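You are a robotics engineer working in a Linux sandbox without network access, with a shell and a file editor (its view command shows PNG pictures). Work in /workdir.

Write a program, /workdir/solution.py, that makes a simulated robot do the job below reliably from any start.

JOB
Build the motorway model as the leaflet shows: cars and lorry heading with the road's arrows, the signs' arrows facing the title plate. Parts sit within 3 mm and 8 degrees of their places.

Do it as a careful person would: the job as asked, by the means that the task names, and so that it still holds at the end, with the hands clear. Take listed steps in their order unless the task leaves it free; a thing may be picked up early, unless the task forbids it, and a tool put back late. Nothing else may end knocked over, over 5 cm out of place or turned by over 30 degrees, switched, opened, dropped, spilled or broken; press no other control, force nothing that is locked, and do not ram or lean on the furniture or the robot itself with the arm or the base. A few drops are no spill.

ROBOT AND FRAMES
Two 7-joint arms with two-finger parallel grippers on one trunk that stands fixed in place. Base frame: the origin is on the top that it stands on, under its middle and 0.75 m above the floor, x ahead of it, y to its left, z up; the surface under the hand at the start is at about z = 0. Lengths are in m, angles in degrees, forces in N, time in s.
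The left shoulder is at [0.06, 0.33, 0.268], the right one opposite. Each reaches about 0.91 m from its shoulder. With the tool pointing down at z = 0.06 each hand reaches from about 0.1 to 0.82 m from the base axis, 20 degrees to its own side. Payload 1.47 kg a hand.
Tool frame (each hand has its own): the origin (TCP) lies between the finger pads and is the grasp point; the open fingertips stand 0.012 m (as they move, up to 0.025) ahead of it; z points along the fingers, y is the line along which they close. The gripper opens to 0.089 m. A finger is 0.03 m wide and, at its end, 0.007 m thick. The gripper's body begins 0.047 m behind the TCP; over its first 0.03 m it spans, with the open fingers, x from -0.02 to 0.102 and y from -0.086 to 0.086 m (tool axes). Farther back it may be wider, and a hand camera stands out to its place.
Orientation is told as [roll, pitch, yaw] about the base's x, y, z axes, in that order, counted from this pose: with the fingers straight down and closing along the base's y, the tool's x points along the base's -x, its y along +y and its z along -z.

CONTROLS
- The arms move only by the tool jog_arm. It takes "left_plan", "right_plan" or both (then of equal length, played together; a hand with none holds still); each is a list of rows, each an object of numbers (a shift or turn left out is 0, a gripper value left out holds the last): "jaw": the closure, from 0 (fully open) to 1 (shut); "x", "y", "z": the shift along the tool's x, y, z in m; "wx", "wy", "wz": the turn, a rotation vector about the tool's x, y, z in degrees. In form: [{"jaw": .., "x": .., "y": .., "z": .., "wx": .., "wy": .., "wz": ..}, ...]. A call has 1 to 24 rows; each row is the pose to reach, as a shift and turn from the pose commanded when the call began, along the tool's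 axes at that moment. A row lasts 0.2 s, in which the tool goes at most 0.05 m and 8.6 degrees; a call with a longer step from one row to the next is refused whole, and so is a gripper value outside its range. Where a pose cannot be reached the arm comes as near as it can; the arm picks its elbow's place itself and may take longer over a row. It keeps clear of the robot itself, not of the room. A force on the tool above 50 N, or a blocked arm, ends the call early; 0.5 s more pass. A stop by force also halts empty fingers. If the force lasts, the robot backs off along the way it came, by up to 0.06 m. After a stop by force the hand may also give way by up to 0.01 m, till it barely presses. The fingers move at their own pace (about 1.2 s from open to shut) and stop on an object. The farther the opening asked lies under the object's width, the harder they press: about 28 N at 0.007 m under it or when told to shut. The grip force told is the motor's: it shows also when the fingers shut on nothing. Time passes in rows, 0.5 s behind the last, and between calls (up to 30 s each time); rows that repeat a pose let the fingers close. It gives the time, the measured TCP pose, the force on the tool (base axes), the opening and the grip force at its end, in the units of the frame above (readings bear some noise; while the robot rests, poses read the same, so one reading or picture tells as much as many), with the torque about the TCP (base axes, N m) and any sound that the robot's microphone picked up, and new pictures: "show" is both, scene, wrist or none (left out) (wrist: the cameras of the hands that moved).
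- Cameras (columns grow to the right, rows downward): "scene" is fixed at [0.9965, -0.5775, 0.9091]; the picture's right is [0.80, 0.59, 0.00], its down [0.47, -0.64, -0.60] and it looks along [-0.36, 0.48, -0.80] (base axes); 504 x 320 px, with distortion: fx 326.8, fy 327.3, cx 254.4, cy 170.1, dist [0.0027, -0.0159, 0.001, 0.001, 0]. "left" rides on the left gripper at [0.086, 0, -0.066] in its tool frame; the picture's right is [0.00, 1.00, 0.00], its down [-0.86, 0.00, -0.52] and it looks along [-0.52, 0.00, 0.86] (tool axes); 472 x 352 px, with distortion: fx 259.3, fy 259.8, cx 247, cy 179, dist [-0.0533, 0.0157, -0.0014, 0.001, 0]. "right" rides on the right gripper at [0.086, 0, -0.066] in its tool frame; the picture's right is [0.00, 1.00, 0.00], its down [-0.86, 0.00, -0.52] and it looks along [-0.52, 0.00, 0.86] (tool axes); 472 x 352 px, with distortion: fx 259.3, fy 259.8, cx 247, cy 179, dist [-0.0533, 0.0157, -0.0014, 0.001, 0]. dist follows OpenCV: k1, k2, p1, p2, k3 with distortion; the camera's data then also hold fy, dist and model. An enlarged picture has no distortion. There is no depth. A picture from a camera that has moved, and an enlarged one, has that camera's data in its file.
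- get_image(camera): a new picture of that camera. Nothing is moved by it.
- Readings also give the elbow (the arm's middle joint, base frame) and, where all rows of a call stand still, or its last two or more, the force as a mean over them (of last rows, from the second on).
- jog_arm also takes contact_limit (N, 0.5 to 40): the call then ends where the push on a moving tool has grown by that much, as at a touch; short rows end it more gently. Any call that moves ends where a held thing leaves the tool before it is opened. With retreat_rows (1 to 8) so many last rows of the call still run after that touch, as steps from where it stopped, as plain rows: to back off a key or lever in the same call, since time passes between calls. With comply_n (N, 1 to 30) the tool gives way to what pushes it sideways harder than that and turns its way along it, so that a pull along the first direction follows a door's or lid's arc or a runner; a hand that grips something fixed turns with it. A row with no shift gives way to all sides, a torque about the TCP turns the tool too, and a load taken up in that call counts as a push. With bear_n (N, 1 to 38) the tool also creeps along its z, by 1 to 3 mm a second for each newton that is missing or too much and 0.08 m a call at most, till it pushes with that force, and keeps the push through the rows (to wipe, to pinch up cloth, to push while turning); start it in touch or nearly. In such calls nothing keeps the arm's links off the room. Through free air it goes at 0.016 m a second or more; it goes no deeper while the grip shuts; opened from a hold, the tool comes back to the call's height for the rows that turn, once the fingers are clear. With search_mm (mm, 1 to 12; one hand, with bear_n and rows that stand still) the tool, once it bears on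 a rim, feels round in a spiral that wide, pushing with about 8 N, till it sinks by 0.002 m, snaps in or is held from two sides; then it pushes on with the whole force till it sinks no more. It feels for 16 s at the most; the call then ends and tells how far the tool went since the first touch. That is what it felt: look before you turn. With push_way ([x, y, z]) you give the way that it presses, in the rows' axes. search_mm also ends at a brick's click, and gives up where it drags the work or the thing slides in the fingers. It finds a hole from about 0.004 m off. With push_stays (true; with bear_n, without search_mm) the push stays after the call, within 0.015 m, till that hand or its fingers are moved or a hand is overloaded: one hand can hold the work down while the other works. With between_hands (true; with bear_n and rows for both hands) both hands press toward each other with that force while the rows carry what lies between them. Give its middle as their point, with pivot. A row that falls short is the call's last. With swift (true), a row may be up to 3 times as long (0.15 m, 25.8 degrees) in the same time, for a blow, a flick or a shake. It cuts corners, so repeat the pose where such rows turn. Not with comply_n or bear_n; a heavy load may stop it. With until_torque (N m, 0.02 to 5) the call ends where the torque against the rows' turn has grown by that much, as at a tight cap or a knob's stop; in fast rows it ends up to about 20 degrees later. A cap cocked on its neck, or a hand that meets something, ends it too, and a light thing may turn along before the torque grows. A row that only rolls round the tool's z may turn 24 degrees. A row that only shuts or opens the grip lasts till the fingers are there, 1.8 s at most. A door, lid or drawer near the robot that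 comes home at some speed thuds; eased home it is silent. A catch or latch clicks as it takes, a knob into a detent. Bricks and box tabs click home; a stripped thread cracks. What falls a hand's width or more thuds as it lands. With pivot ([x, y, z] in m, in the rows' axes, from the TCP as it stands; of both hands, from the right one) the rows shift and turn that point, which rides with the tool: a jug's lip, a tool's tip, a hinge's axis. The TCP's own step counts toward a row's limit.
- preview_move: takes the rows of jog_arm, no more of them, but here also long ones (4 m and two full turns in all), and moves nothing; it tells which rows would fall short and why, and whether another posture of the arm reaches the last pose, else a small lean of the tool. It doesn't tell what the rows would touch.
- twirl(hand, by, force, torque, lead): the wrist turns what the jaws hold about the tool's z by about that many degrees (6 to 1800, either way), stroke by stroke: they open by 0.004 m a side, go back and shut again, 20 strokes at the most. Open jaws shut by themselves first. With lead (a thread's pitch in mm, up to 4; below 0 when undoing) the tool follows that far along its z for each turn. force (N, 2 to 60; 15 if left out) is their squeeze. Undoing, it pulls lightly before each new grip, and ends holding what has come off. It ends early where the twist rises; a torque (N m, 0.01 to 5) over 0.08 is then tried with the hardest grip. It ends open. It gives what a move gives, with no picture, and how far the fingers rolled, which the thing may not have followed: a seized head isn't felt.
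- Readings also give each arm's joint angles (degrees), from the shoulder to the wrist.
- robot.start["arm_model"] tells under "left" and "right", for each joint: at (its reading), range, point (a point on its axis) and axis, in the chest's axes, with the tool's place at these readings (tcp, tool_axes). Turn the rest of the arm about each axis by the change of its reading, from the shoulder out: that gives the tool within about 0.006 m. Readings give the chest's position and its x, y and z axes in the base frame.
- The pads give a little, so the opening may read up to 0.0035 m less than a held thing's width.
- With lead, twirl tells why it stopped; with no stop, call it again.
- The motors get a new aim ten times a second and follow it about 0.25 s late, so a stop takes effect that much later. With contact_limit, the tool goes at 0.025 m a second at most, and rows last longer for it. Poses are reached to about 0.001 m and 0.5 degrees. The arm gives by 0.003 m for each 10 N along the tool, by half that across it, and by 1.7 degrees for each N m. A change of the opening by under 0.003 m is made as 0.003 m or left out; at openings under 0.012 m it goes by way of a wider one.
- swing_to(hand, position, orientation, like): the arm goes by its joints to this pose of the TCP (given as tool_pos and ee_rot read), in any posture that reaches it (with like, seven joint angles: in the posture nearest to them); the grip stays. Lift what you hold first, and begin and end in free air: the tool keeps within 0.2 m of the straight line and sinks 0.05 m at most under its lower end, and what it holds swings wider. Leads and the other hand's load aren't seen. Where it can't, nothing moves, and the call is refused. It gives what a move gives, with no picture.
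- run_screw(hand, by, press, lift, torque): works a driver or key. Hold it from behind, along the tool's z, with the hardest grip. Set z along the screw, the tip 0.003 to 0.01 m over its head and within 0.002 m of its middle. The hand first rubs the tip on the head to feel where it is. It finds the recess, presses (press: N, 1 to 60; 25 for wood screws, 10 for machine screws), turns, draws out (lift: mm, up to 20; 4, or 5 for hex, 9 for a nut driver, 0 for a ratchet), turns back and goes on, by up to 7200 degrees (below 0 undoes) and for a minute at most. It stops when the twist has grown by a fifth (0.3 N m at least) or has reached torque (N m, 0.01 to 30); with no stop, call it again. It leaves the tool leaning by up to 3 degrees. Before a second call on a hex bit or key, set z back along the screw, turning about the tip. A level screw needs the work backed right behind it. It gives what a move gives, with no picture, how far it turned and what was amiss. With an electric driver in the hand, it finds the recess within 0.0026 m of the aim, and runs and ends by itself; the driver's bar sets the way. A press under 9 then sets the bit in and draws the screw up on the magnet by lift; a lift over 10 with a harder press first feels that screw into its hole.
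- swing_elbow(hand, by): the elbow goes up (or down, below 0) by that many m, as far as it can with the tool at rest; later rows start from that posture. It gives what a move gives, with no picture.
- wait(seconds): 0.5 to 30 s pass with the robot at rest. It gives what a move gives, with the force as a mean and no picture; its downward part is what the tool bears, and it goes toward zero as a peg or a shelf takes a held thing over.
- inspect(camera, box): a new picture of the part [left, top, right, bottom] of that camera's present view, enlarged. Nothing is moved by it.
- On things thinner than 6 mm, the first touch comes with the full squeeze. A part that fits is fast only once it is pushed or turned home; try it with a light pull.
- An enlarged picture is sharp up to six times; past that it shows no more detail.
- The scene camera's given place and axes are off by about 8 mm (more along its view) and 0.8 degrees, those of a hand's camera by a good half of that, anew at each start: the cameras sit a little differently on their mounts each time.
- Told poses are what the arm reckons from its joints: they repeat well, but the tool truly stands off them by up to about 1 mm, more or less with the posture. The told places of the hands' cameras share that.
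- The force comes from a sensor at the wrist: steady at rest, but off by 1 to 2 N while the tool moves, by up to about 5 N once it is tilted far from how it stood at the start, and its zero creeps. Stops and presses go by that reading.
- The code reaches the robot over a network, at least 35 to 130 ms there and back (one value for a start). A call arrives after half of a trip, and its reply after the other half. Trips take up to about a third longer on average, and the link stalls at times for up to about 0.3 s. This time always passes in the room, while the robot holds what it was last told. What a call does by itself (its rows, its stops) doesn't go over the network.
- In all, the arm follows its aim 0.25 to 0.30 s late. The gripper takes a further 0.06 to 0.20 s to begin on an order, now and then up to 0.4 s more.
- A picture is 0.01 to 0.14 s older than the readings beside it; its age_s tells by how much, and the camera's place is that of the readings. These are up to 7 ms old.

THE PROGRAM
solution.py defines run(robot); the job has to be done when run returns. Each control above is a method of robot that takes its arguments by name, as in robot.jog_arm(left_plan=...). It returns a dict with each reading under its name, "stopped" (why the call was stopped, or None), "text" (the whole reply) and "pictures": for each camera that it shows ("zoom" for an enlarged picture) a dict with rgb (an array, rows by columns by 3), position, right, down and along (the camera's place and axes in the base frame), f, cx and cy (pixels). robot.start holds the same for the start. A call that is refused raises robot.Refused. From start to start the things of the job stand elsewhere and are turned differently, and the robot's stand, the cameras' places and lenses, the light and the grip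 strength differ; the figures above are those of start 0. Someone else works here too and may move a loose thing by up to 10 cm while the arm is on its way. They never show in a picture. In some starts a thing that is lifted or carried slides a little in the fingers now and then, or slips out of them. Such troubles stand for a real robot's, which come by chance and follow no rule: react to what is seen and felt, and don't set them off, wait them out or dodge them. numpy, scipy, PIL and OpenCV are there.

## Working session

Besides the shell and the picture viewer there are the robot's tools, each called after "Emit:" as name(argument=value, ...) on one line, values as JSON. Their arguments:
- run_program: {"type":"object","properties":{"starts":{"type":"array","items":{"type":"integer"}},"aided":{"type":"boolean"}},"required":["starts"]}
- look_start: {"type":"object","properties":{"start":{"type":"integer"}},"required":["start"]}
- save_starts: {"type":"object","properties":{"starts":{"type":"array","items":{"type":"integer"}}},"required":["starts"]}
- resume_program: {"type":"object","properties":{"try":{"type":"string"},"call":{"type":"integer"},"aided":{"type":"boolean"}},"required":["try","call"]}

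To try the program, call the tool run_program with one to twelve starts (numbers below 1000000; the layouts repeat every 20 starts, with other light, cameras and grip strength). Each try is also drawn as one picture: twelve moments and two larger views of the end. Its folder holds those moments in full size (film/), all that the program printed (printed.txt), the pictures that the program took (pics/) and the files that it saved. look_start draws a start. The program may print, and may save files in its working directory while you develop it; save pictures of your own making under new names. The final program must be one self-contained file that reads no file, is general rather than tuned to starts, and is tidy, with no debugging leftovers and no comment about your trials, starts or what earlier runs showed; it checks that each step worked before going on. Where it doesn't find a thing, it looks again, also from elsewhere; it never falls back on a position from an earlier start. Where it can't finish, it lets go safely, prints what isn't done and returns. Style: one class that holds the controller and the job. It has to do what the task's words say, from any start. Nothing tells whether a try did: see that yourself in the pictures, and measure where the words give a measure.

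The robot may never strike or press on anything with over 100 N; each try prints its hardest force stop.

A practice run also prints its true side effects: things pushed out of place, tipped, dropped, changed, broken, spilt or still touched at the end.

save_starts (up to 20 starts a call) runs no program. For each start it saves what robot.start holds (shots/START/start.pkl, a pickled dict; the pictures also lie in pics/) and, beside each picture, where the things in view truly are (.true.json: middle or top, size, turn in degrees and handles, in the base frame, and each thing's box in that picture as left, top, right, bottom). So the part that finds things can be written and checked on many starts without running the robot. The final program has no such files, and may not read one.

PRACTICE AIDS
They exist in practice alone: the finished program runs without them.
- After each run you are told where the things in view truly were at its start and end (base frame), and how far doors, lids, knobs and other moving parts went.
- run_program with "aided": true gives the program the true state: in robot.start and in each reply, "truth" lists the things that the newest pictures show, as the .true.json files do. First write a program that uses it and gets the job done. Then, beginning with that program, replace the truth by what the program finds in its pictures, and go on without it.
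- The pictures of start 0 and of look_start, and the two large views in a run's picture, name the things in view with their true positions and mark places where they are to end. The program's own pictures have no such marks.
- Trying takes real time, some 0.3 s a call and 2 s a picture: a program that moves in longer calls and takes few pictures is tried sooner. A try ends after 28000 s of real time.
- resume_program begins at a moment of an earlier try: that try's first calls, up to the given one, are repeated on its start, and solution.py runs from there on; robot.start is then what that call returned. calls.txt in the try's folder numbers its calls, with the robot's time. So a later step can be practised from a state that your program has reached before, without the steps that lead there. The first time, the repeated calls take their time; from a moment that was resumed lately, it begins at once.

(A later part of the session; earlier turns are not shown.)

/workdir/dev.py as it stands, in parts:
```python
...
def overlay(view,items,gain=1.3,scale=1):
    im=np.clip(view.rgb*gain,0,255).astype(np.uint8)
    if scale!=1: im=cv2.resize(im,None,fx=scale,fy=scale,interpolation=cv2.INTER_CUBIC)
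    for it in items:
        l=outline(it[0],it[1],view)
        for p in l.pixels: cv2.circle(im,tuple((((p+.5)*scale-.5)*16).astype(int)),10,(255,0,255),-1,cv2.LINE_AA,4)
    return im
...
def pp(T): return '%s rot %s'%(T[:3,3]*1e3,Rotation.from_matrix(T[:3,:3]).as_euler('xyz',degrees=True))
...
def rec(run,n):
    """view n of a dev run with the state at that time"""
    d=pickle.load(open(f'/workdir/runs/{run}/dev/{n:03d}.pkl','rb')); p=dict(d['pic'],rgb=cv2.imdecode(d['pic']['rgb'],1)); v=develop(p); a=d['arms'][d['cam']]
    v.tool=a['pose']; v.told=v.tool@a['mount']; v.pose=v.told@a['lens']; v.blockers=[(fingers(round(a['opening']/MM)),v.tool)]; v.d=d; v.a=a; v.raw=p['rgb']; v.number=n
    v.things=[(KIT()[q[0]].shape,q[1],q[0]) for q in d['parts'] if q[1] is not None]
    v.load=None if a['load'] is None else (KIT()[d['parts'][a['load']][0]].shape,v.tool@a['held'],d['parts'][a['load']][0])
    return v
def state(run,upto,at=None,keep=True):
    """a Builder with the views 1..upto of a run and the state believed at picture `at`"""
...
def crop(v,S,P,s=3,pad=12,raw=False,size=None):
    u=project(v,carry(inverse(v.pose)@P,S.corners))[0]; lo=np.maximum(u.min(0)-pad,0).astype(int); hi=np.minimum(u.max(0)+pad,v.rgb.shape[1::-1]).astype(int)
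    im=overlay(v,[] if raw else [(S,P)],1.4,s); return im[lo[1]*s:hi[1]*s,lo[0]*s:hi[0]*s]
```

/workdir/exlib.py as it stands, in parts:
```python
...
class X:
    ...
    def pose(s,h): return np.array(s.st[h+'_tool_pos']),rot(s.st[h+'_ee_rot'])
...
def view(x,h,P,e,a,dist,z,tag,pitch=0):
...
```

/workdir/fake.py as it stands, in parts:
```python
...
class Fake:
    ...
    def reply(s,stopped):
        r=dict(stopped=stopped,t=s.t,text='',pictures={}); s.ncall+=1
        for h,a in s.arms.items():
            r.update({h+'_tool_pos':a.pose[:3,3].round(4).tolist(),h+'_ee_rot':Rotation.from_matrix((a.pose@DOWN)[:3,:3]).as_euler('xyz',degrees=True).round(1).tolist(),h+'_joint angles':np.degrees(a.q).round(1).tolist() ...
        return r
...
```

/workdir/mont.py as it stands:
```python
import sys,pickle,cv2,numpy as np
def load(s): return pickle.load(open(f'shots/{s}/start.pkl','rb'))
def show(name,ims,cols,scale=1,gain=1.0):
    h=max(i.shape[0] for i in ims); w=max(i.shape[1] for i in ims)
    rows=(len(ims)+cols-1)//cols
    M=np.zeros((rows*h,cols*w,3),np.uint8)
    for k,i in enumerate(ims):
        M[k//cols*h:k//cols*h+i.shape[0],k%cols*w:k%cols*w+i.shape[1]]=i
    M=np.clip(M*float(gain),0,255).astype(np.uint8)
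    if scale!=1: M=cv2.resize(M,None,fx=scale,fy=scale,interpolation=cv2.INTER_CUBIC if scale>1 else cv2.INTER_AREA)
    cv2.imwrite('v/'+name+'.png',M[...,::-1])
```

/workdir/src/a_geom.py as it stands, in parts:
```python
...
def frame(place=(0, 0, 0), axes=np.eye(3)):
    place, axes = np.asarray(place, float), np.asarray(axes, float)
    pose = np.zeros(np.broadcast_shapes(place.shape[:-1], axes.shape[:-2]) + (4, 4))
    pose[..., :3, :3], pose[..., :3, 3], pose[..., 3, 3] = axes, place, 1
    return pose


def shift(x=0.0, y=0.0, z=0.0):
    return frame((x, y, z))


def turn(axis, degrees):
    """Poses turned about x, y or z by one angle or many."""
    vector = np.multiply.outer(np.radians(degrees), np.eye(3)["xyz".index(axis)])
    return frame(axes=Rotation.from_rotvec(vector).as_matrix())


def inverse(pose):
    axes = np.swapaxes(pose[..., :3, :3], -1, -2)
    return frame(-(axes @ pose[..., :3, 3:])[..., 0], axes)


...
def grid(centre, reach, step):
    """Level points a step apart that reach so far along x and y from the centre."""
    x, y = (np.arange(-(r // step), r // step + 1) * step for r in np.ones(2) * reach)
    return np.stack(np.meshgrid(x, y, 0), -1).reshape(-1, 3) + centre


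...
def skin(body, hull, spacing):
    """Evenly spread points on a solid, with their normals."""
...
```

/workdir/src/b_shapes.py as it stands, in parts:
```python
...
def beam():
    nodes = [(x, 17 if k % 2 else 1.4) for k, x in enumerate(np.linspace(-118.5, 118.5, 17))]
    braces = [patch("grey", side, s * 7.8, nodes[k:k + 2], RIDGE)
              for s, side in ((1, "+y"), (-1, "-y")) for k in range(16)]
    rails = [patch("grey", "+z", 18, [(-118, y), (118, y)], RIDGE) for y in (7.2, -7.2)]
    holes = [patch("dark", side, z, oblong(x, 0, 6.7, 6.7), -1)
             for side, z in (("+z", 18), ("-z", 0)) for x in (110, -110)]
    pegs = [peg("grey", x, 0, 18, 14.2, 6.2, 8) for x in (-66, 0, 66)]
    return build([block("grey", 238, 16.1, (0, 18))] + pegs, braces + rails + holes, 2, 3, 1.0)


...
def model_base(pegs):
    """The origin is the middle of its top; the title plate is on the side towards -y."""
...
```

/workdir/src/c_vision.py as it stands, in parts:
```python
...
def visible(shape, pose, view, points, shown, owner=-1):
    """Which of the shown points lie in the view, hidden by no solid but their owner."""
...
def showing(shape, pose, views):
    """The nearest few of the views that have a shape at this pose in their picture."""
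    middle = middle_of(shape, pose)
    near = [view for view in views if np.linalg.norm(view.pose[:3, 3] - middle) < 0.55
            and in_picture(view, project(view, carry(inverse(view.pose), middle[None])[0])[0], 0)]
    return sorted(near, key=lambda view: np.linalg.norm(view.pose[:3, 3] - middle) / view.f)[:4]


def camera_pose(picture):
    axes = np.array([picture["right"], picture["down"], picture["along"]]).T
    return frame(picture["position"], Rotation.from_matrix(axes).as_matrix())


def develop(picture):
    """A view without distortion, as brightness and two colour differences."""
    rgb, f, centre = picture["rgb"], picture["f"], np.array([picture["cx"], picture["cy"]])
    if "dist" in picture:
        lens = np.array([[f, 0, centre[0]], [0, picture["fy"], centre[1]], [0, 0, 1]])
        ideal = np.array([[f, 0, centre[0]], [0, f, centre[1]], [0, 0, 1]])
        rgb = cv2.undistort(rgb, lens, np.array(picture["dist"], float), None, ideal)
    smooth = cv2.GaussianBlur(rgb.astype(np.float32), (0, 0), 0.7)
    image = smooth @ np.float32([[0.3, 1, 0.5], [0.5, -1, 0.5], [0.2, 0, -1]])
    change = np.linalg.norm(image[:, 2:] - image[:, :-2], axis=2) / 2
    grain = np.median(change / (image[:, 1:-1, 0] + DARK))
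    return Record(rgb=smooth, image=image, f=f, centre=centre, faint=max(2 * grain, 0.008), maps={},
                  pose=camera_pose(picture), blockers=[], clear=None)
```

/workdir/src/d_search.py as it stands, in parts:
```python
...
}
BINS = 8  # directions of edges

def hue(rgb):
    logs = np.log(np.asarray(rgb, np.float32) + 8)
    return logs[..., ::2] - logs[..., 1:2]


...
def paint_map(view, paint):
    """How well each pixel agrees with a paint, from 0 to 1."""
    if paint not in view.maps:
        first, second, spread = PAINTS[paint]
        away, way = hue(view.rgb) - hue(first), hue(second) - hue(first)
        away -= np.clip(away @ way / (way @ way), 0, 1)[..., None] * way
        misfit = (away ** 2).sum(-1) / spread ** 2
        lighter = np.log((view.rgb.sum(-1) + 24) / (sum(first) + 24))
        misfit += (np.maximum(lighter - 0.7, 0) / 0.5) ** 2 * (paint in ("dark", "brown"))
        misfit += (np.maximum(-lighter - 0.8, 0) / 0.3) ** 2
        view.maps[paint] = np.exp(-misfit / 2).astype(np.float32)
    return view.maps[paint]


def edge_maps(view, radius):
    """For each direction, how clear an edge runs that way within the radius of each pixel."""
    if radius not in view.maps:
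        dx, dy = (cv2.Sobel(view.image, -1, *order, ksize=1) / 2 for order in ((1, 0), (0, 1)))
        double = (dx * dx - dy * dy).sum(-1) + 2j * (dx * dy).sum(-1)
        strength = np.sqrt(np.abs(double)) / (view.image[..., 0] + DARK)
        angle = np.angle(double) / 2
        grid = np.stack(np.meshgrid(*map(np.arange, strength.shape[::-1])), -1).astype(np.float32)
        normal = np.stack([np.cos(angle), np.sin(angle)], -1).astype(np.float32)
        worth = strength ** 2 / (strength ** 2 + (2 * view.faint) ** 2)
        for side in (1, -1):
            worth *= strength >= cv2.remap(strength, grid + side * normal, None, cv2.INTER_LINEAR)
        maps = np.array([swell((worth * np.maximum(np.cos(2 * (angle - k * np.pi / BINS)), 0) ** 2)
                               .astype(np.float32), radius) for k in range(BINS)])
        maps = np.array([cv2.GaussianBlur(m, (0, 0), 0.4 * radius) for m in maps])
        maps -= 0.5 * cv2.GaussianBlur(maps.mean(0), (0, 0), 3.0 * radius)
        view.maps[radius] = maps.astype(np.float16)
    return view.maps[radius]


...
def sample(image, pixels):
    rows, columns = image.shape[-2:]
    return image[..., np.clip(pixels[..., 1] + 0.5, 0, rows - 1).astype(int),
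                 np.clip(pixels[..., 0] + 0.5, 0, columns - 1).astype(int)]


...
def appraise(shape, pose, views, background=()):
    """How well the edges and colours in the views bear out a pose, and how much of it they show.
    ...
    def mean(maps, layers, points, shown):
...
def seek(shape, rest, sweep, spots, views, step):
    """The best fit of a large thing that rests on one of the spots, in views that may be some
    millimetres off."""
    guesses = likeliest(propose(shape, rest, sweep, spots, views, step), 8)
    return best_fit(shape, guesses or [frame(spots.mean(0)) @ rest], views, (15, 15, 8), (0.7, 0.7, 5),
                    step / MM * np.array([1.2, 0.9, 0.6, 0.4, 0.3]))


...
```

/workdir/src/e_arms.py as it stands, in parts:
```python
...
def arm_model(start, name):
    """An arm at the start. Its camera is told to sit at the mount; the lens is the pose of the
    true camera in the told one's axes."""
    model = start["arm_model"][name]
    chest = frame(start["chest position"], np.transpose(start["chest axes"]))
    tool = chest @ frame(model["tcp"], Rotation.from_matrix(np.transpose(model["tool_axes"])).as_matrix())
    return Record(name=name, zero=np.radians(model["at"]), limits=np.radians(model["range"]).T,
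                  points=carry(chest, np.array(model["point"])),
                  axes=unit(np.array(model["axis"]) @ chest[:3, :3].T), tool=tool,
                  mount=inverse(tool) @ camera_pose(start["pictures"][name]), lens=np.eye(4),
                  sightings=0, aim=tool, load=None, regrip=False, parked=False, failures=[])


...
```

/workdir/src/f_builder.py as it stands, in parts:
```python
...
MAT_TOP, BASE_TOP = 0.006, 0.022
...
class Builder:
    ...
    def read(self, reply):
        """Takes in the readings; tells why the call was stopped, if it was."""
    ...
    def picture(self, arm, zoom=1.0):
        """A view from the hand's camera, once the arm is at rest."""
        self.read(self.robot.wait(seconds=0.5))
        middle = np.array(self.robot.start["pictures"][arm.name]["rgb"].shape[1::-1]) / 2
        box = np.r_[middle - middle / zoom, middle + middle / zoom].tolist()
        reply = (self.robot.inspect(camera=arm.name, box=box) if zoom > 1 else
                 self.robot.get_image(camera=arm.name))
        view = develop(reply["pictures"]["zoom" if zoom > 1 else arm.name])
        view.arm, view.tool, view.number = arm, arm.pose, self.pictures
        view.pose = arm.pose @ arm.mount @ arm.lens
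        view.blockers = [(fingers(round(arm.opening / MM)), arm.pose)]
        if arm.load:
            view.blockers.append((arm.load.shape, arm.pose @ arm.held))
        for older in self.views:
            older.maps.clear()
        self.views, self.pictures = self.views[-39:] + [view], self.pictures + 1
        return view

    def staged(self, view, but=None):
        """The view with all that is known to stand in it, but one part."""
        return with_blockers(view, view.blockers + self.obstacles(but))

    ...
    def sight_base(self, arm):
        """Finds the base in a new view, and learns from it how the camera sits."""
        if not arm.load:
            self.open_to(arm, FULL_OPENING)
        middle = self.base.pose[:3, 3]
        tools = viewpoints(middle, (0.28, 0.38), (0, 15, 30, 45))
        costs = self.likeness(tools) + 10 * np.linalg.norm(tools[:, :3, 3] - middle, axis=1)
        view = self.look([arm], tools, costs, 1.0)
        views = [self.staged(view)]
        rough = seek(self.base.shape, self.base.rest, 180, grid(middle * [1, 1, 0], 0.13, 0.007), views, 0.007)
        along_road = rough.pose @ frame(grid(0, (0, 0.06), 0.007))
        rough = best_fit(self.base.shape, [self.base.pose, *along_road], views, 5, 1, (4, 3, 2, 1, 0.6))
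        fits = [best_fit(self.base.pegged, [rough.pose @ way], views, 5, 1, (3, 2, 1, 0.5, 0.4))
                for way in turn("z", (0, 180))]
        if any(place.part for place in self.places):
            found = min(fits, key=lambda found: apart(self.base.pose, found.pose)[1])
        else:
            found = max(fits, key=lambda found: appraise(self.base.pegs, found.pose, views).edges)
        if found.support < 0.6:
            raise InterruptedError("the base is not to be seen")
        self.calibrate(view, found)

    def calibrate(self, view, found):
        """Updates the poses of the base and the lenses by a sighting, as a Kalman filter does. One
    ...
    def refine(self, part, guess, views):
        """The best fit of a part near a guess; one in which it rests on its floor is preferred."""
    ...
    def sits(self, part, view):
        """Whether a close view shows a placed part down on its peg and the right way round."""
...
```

```bash
cd /workdir && cat > t1.py <<'E'
from dev import *
ims=[]
b=state('012_start25',67); part=[p for p in b.parts if p.name=='beam'][0]; S=part.shape
c=frame(S.skin.mean(0)); print(c[:3,3])
for label,views in (('survey',[b.staged(v,part) for v in showing(S,part.pose,[rec('012_start25',n) for n in range(1,31)])]),('close',[b.staged(b.views[-1],part)])):
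    for a in (0,90,180,270):
        for dx in (0,):
            r=b.refine(part,part.pose@c@shift(x=dx)@turn('x',a)@inverse(c),views); print(label,a,'%.2f'%r.score,pp(r.pose))
            if a in(0,270): ims.append(overlay(views[0],[(S,r.pose)],1.5,2))
show('a',ims,2,1,1)
E
python3 t1.py
```

```text
[-0.   -0.    0.01]
survey 0 0.69 [ 417.416 -289.643   16.245] rot [ 89.851  -0.242 -87.933]
survey 90 0.69 [ 410.337 -289.955   25.935] rot [176.016  -0.37  -87.812]
survey 180 0.63 [ 399.075 -290.394   16.275] rot [-90.644  -0.187 -87.993]
survey 270 0.57 [ 408.218 -290.086    6.292] rot [ -0.158   0.019 -88.098]
close 0 0.67 [ 416.383 -288.196   12.935] rot [ 90.179   1.144 -88.022]
close 90 0.76 [ 407.674 -288.907   28.66 ] rot [-179.797   -2.543  -88.278]
close 180 0.67 [ 398.344 -288.765   12.972] rot [-90.185   1.118 -88.021]
close 270 0.67 [ 408.039 -289.977    5.964] rot [  0.05    0.091 -88.009]
```

View /workdir/v/a.png

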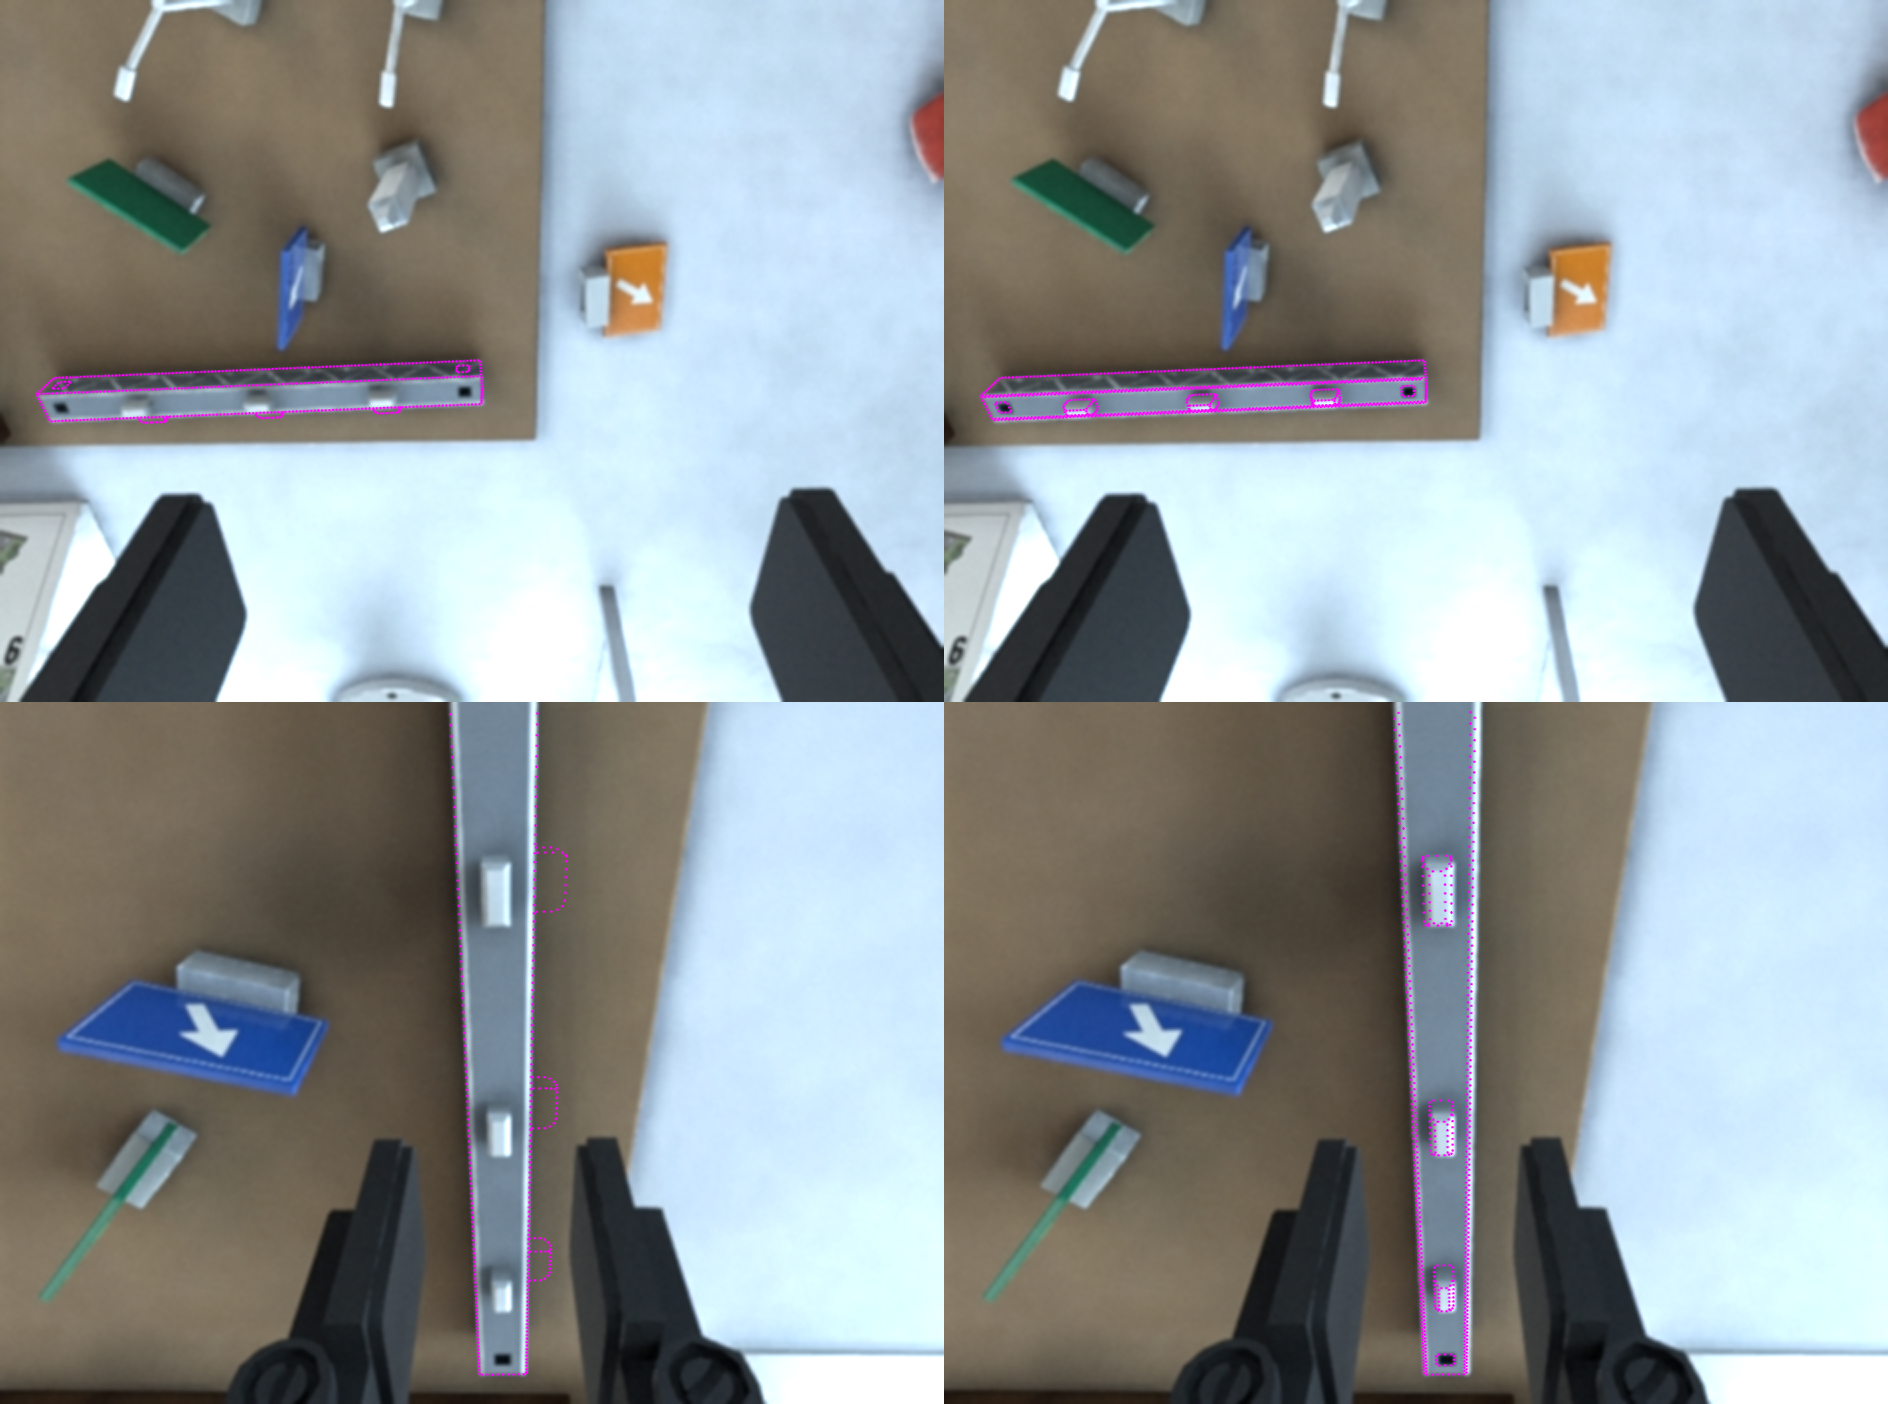

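```bash
cd /workdir && cp -r src snap_0300 && sed -i 's/braces = \[patch("grey", side, s \* 7.8, nodes/braces = [patch("grey", side, s * 8, nodes/' src/b_shapes.py && cat > t1.py <<'E'
from dev import *
ims=[]
for run in ('012_start25','012_start22','012_start35','011_start40','011_start44','010_start29','009_start20','009_start23'):
    b=state(run,34,38); part=[p for p in b.parts if p.name=='beam'][0]; S=part.shape
    if part.pose is None: print(run,'none'); continue
    c=shift(z=.009); P=part.pose
    if run=='012_start25': P=P@c@turn('x',270)@inverse(c)
    views=[b.staged(v,part) for v in showing(S,P,b.views)]
    s=''
    for a in (0,90,270):
        r=b.refine(part,P@c@turn('x',a)@inverse(c),views); s+=' %d %.2f'%(a,r.score)
        if a==0: ims.append(cv2.resize(crop(views[0],S,r.pose,3),(620,460))); R=r
    print(run,s,pp(R.pose))
show('a',ims,3,1,1)
E
python3 t1.py
```

```text
012_start25  0 0.55 90 0.50 270 0.51 [ 408.239 -290.052    6.36 ] rot [ -0.118   0.034 -88.118]
012_start22  0 0.55 90 0.46 270 0.44 [ 407.2   -290.035    5.934] rot [ 0.189  0.003 91.981]
012_start35  0 0.62 90 0.42 270 0.36 [ 350.113 -664.553    4.974] rot [-5.063 -1.759 78.684]
011_start40  0 0.57 90 0.41 270 0.40 [ 396.057 -329.508    5.897] rot [ 0.949  0.224 94.707]
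011_start44  0 0.57 90 0.44 270 0.47 [ 407.832 -589.502    5.873] rot [ 0.17  -0.285 91.872]
010_start29  0 0.63 90 0.44 270 0.44 [ 478.181 -193.707    5.95 ] rot [-0.248 -0.046 -3.056]
009_start20  0 0.61 90 0.39 270 0.37 [ 396.644 -330.09     6.651] rot [-1.208 -0.015 94.65 ]
009_start23  0 0.64 90 0.42 270 0.51 [ 361.156 -368.038    6.224] rot [-1.571 -2.573 40.676]
```

View /workdir/v/a.png

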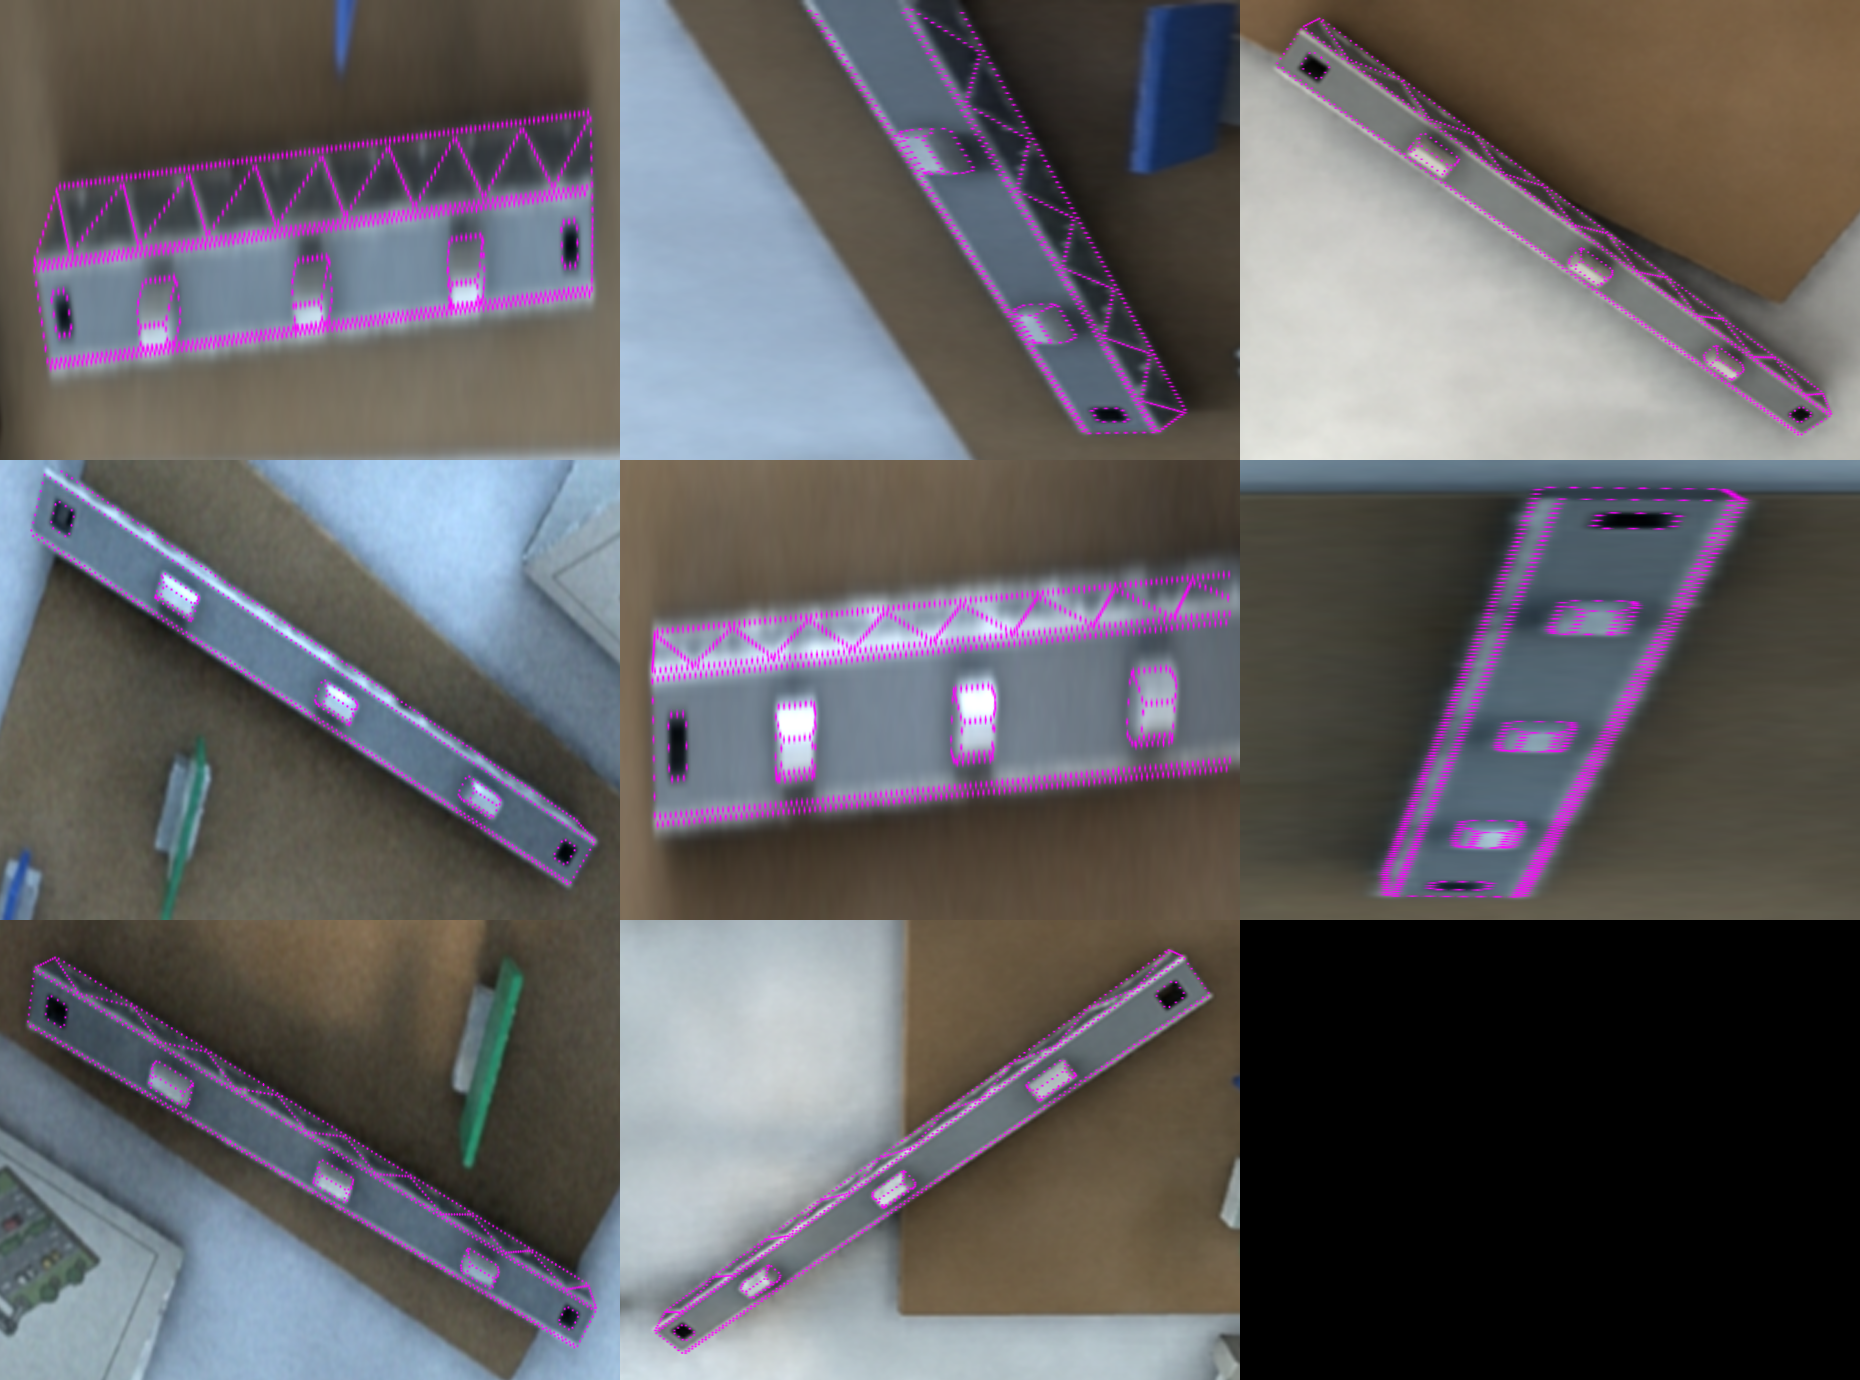

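```bash
cd /workdir && python3 - <<'E'
import re
def sub(f,a,b,n=1):
    s=open('src/'+f).read(); assert s.count(a)>=1,(f,a); assert n==0 or s.count(a)==n,(f,a,s.count(a)); open('src/'+f,'w').write(s.replace(a,b))
# colour cast
sub('c_vision.py','def develop(picture):\n    """A view without distortion, as brightness and two colour differences."""',
 'def develop(picture, cast=0.0):\n    """A view without distortion, as brightness and two colour differences. The cast is the hue\n    that the camera adds."""')
sub('c_vision.py','pose=camera_pose(picture), blockers=[], clear=None)','cast=cast, pose=camera_pose(picture), blockers=[], clear=None)')
sub('d_search.py','away, way = hue(view.rgb) - hue(first), hue(second) - hue(first)','away, way = hue(view.rgb) - view.cast - hue(first), hue(second) - hue(first)')
sub('d_search.py','''def edge_maps(view, radius):''','''def road_cast(base, pose, view):
    """The hue that a camera adds, going by the colour of the road."""
    pixels = visible(base, pose, view, base.skin, base.paint == "road")[1]
    return np.median(sample(np.moveaxis(hue(view.rgb), -1, 0), pixels), axis=1) - ROAD_HUE


def edge_maps(view, radius):''')
sub('d_search.py','BINS = 8 ','ROAD_HUE = np.array([-0.11, 0.09])\nBINS = 8 ')
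sub('e_arms.py','sightings=0, aim=tool, load=None, regrip=False, parked=False, failures=[])','cast=np.zeros(2), sightings=0, aim=tool, load=None, regrip=False, parked=False,\n                  failures=[])')
sub('f_builder.py','view = develop(reply["pictures"]["zoom" if zoom > 1 else arm.name])','view = develop(reply["pictures"]["zoom" if zoom > 1 else arm.name], arm.cast)')
sub('f_builder.py','''        self.calibrate(view, found)
''','''        self.calibrate(view, found)
        arm.cast += (road_cast(self.base.shape, found.pose, views[0]) - arm.cast) / arm.sightings
''')
sub('f_builder.py','"""Finds the base in a new view, and learns from it how the camera sits."""','"""Finds the base in a new view, and learns from it how the camera sits and tints."""')
E
cat > t2.py <<'E'
from dev import *
R=pickle.load(open('cols2.pkl','rb'))
keys=sorted({(r[0],r[2]) for r in R}); cast={}
for k in keys: cast[k]=np.median(hue(np.concatenate([r[5] for r in R if (r[0],r[2])==k and r[4]=='road'])),0)-ROAD_HUE
def agree(rgb,paint,c,P=None):
    v=Record(rgb=rgb,cast=c,maps={}); return paint_map(v,paint)
for name,paint in sorted({r[3:5] for r in R}):
    X=[r for r in R if r[3:5]==(name,paint)]
    a=np.array([[agree(r[5],paint,c).mean() for c in (0,cast[r[0],r[2]])] for r in X]); H=np.array([np.median(hue(r[5]),0)-cast[r[0],r[2]] for r in X])
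    print('%-12s %-6s n%4d'%(name,paint,len(X)),'before',np.percentile(a[:,0],[5,25,50]).round(2),'after',np.percentile(a[:,1],[5,25,50]).round(2),'hue',np.percentile(H,[5,50,95],axis=0).T.round(2).tolist())
E
python3 t2.py
```

```text
base         grass  n 684 before [0.21 0.41 0.6 ] after [0.34 0.56 0.7 ] hue [[-0.35, -0.3, -0.08], [-0.51, -0.4, -0.21]]
base         grey   n 207 before [0.01 0.24 0.52] after [0.02 0.37 0.6 ] hue [[-0.3, -0.09, -0.06], [-0.36, -0.05, -0.02]]
base         road   n 621 before [0.71 0.78 0.85] after [0.84 0.92 0.95] hue [[-0.12, -0.11, -0.08], [0.05, 0.09, 0.11]]
base         white  n 379 before [0.52 0.88 0.92] after [0.57 0.96 0.99] hue [[-0.11, -0.09, -0.06], [0.02, 0.05, 0.07]]
beam         grey   n  46 before [0.81 0.89 0.9 ] after [0.85 0.9  0.92] hue [[-0.14, -0.12, -0.11], [0.07, 0.08, 0.1]]
blue sign    blue   n  44 before [0.73 0.79 0.83] after [0.72 0.8  0.85] hue [[-0.6, -0.46, -0.33], [0.43, 0.53, 0.59]]
blue sign    grey   n  44 before [0.57 0.69 0.79] after [0.68 0.76 0.82] hue [[-0.15, -0.11, -0.03], [-0.01, 0.08, 0.14]]
container    azure  n 102 before [0.57 0.68 0.77] after [0.62 0.75 0.8 ] hue [[-0.8, -0.67, -0.5], [0.39, 0.44, 0.47]]
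green sign   grey   n  51 before [0.59 0.71 0.85] after [0.66 0.77 0.85] hue [[-0.19, -0.12, -0.03], [-0.01, 0.02, 0.06]]
green sign   teal   n  51 before [0.59 0.68 0.83] after [0.58 0.75 0.9 ] hue [[-1.02, -0.79, -0.45], [-0.26, -0.18, -0.13]]
hedge        green  n 428 before [0.41 0.77 0.9 ] after [0.82 0.92 0.95] hue [[-0.46, -0.44, -0.39], [-0.55, -0.51, -0.48]]
lamp         grey   n  92 before [0.63 0.83 0.93] after [0.8  0.89 0.96] hue [[-0.1, -0.07, -0.0], [-0.04, 0.01, 0.05]]
lorry        dark   n  34 before [0.77 0.89 0.91] after [0.87 0.95 0.96] hue [[-0.11, -0.09, -0.06], [0.07, 0.09, 0.11]]
lorry        red    n  34 before [0.38 0.63 0.73] after [0.54 0.71 0.76] hue [[0.59, 0.97, 1.07], [-0.16, -0.08, 0.04]]
mat          mat    n 941 before [0.68 0.79 0.85] after [0.78 0.86 0.91] hue [[0.09, 0.1, 0.13], [-0.21, -0.18, -0.16]]
orange sign  grey   n  49 before [0.51 0.72 0.79] after [0.59 0.73 0.8 ] hue [[-0.07, -0.02, 0.04], [-0.04, -0.01, 0.06]]
orange sign  orange n  49 before [0.4  0.51 0.59] after [0.41 0.55 0.65] hue [[0.35, 0.4, 0.47], [-0.95, -0.65, -0.47]]
post         grey   n  56 before [0.8  0.9  0.94] after [0.84 0.92 0.95] hue [[-0.13, -0.08, 0.01], [-0.05, 0.03, 0.08]]
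red car      dark   n 133 before [0.13 0.26 0.36] after [0.13 0.28 0.38] hue [[-0.17, 0.13, 0.52], [0.05, 0.1, 0.15]]
red car      red    n 134 before [0.42 0.74 0.84] after [0.44 0.77 0.86] hue [[0.48, 0.92, 1.19], [-0.06, 0.02, 0.06]]
tree         brown  n 147 before [0.2  0.48 0.62] after [0.36 0.52 0.66] hue [[-0.01, 0.08, 0.18], [-0.24, -0.14, -0.09]]
tree         green  n 165 before [0.31 0.75 0.84] after [0.7  0.85 0.89] hue [[-0.47, -0.43, -0.38], [-0.59, -0.54, -0.49]]
white car    dark   n 122 before [0.49 0.66 0.82] after [0.61 0.74 0.81] hue [[-0.21, -0.14, -0.08], [0.03, 0.07, 0.13]]
white car    white  n 122 before [0.78 0.92 0.95] after [0.89 0.96 0.98] hue [[-0.09, -0.08, -0.05], [0.01, 0.03, 0.05]]
yellow car   dark   n 120 before [0.08 0.24 0.35] after [0.07 0.25 0.33] hue [[-0.15, -0.01, 0.11], [-0.59, -0.24, 0.1]]
yellow car   yellow n 120 before [0.57 0.79 0.88] after [0.68 0.85 0.91] hue [[0.11, 0.14, 0.16], [-1.16, -0.89, -0.69]]
```

```bash
cd /workdir && cat > t2.py <<'E'
from dev import *
from mont import load
S=[(k,load(k)) for k in range(20)]+[(r[9:],pickle.load(open(r+'/dev/start.pkl','rb'))) for r in sorted(glob.glob('runs/009*')+glob.glob('runs/01*'))]
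B=model_base([]); rest=shift(z=BASE_TOP)
for k,st in S:
    v=develop(st['pictures']['scene']); f=seek(B,rest,180,grid((0.52,0,0),(0.25,0.6),0.008),[v],0.008)
    c=road_cast(B,f.pose,v); m=np.median(hue(v.rgb).reshape(-1,2),0)
    v2=develop(st['pictures']['scene'],c); print(k,'%.2f'%f.score,'%.2f'%appraise(B,f.pose,[v2]).score,c,m,c-m,f.pose[:2,3])
E
python3 t2.py
```

```text
0 0.47 0.47 [-0.017  0.005] [-0.085  0.048] [ 0.068 -0.043] [0.499 0.005]
1 0.51 0.56 [-0.067  0.017] [-0.135  0.061] [ 0.068 -0.044] [0.515 0.029]
2 0.53 0.53 [-0.016  0.001] [-0.083  0.039] [ 0.068 -0.037] [ 0.584 -0.016]
3 0.53 0.54 [-0.035 -0.009] [-0.086  0.022] [ 0.051 -0.031] [ 0.47  -0.011]
4 0.59 0.59 [-0.011 -0.004] [-0.07   0.049] [ 0.059 -0.052] [ 0.498 -0.317]
5 0.60 0.60 [-0.01 -0.02] [-0.092  0.027] [ 0.082 -0.047] [0.5   0.008]
6 0.53 0.55 [ 0.079 -0.064] [-0.057  0.031] [ 0.136 -0.094] [ 0.508 -0.045]
7 0.57 0.57 [ 0.008 -0.005] [-0.071  0.041] [ 0.079 -0.046] [0.499 0.055]
8 0.56 0.57 [-0.027  0.021] [-0.097  0.068] [ 0.071 -0.048] [ 0.505 -0.31 ]
9 0.45 0.49 [-0.071  0.011] [-0.116  0.038] [ 0.046 -0.027] [0.497 0.006]
10 0.58 0.59 [ 0.007 -0.05 ] [-0.066 -0.01 ] [ 0.072 -0.04 ] [ 0.501 -0.033]
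11 0.58 0.63 [-0.064  0.033] [-0.139  0.082] [ 0.075 -0.049] [ 0.503 -0.009]
12 0.55 0.55 [-0.022  0.013] [-0.085  0.051] [ 0.063 -0.038] [0.493 0.01 ]
13 0.53 0.54 [-0.007 -0.02 ] [-0.081  0.033] [ 0.074 -0.054] [ 0.484 -0.051]
14 0.54 0.54 [ 0.005 -0.009] [-0.093  0.06 ] [ 0.098 -0.069] [ 0.48  -0.292]
15 0.52 0.52 [ 0.025 -0.046] [-0.052  0.013] [ 0.078 -0.058] [ 0.501 -0.305]
16 0.56 0.57 [-0.027  0.027] [-0.091  0.064] [ 0.063 -0.037] [ 0.512 -0.005]
17 0.52 0.55 [-0.058  0.039] [-0.084  0.033] [0.026 0.006] [ 0.494 -0.304]
18 0.46 0.46 [ 0.002 -0.002] [-0.068  0.045] [ 0.071 -0.048] [ 0.512 -0.312]
19 0.53 0.55 [-0.03  -0.042] [-0.102  0.005] [ 0.071 -0.047] [ 0.446 -0.041]
start20 0.48 0.49 [-0.031 -0.02 ] [-0.11   0.044] [ 0.078 -0.064] [ 0.484 -0.024]
start23 0.60 0.60 [0.004 0.   ] [-0.065  0.048] [ 0.068 -0.048] [0.511 0.014]
start28 0.55 0.56 [-0.013 -0.01 ] [-0.125  0.068] [ 0.112 -0.077] [ 0.502 -0.295]
start29 0.47 0.60 [-0.101  0.062] [-0.149  0.088] [ 0.047 -0.025] [0.507 0.005]
start40 0.46 0.47 [-0.015  0.03 ] [-0.071  0.065] [ 0.055 -0.036] [ 0.499 -0.003]
start44 0.59 0.59 [-0.019  0.017] [-0.068  0.037] [ 0.049 -0.019] [ 0.488 -0.31 ]
start22 0.62 0.62 [0.014 0.015] [-0.047  0.036] [ 0.061 -0.021] [ 0.574 -0.015]
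start25 0.65 0.65 [-0.017  0.005] [-0.081  0.055] [ 0.064 -0.05 ] [0.489 0.003]
start35 0.55 0.57 [-0.021 -0.04 ] [-0.095  0.014] [ 0.074 -0.055] [ 0.505 -0.307]
start36 0.54 0.56 [ 0.023 -0.056] [-0.069  0.019] [ 0.091 -0.075] [0.501 0.003]
```

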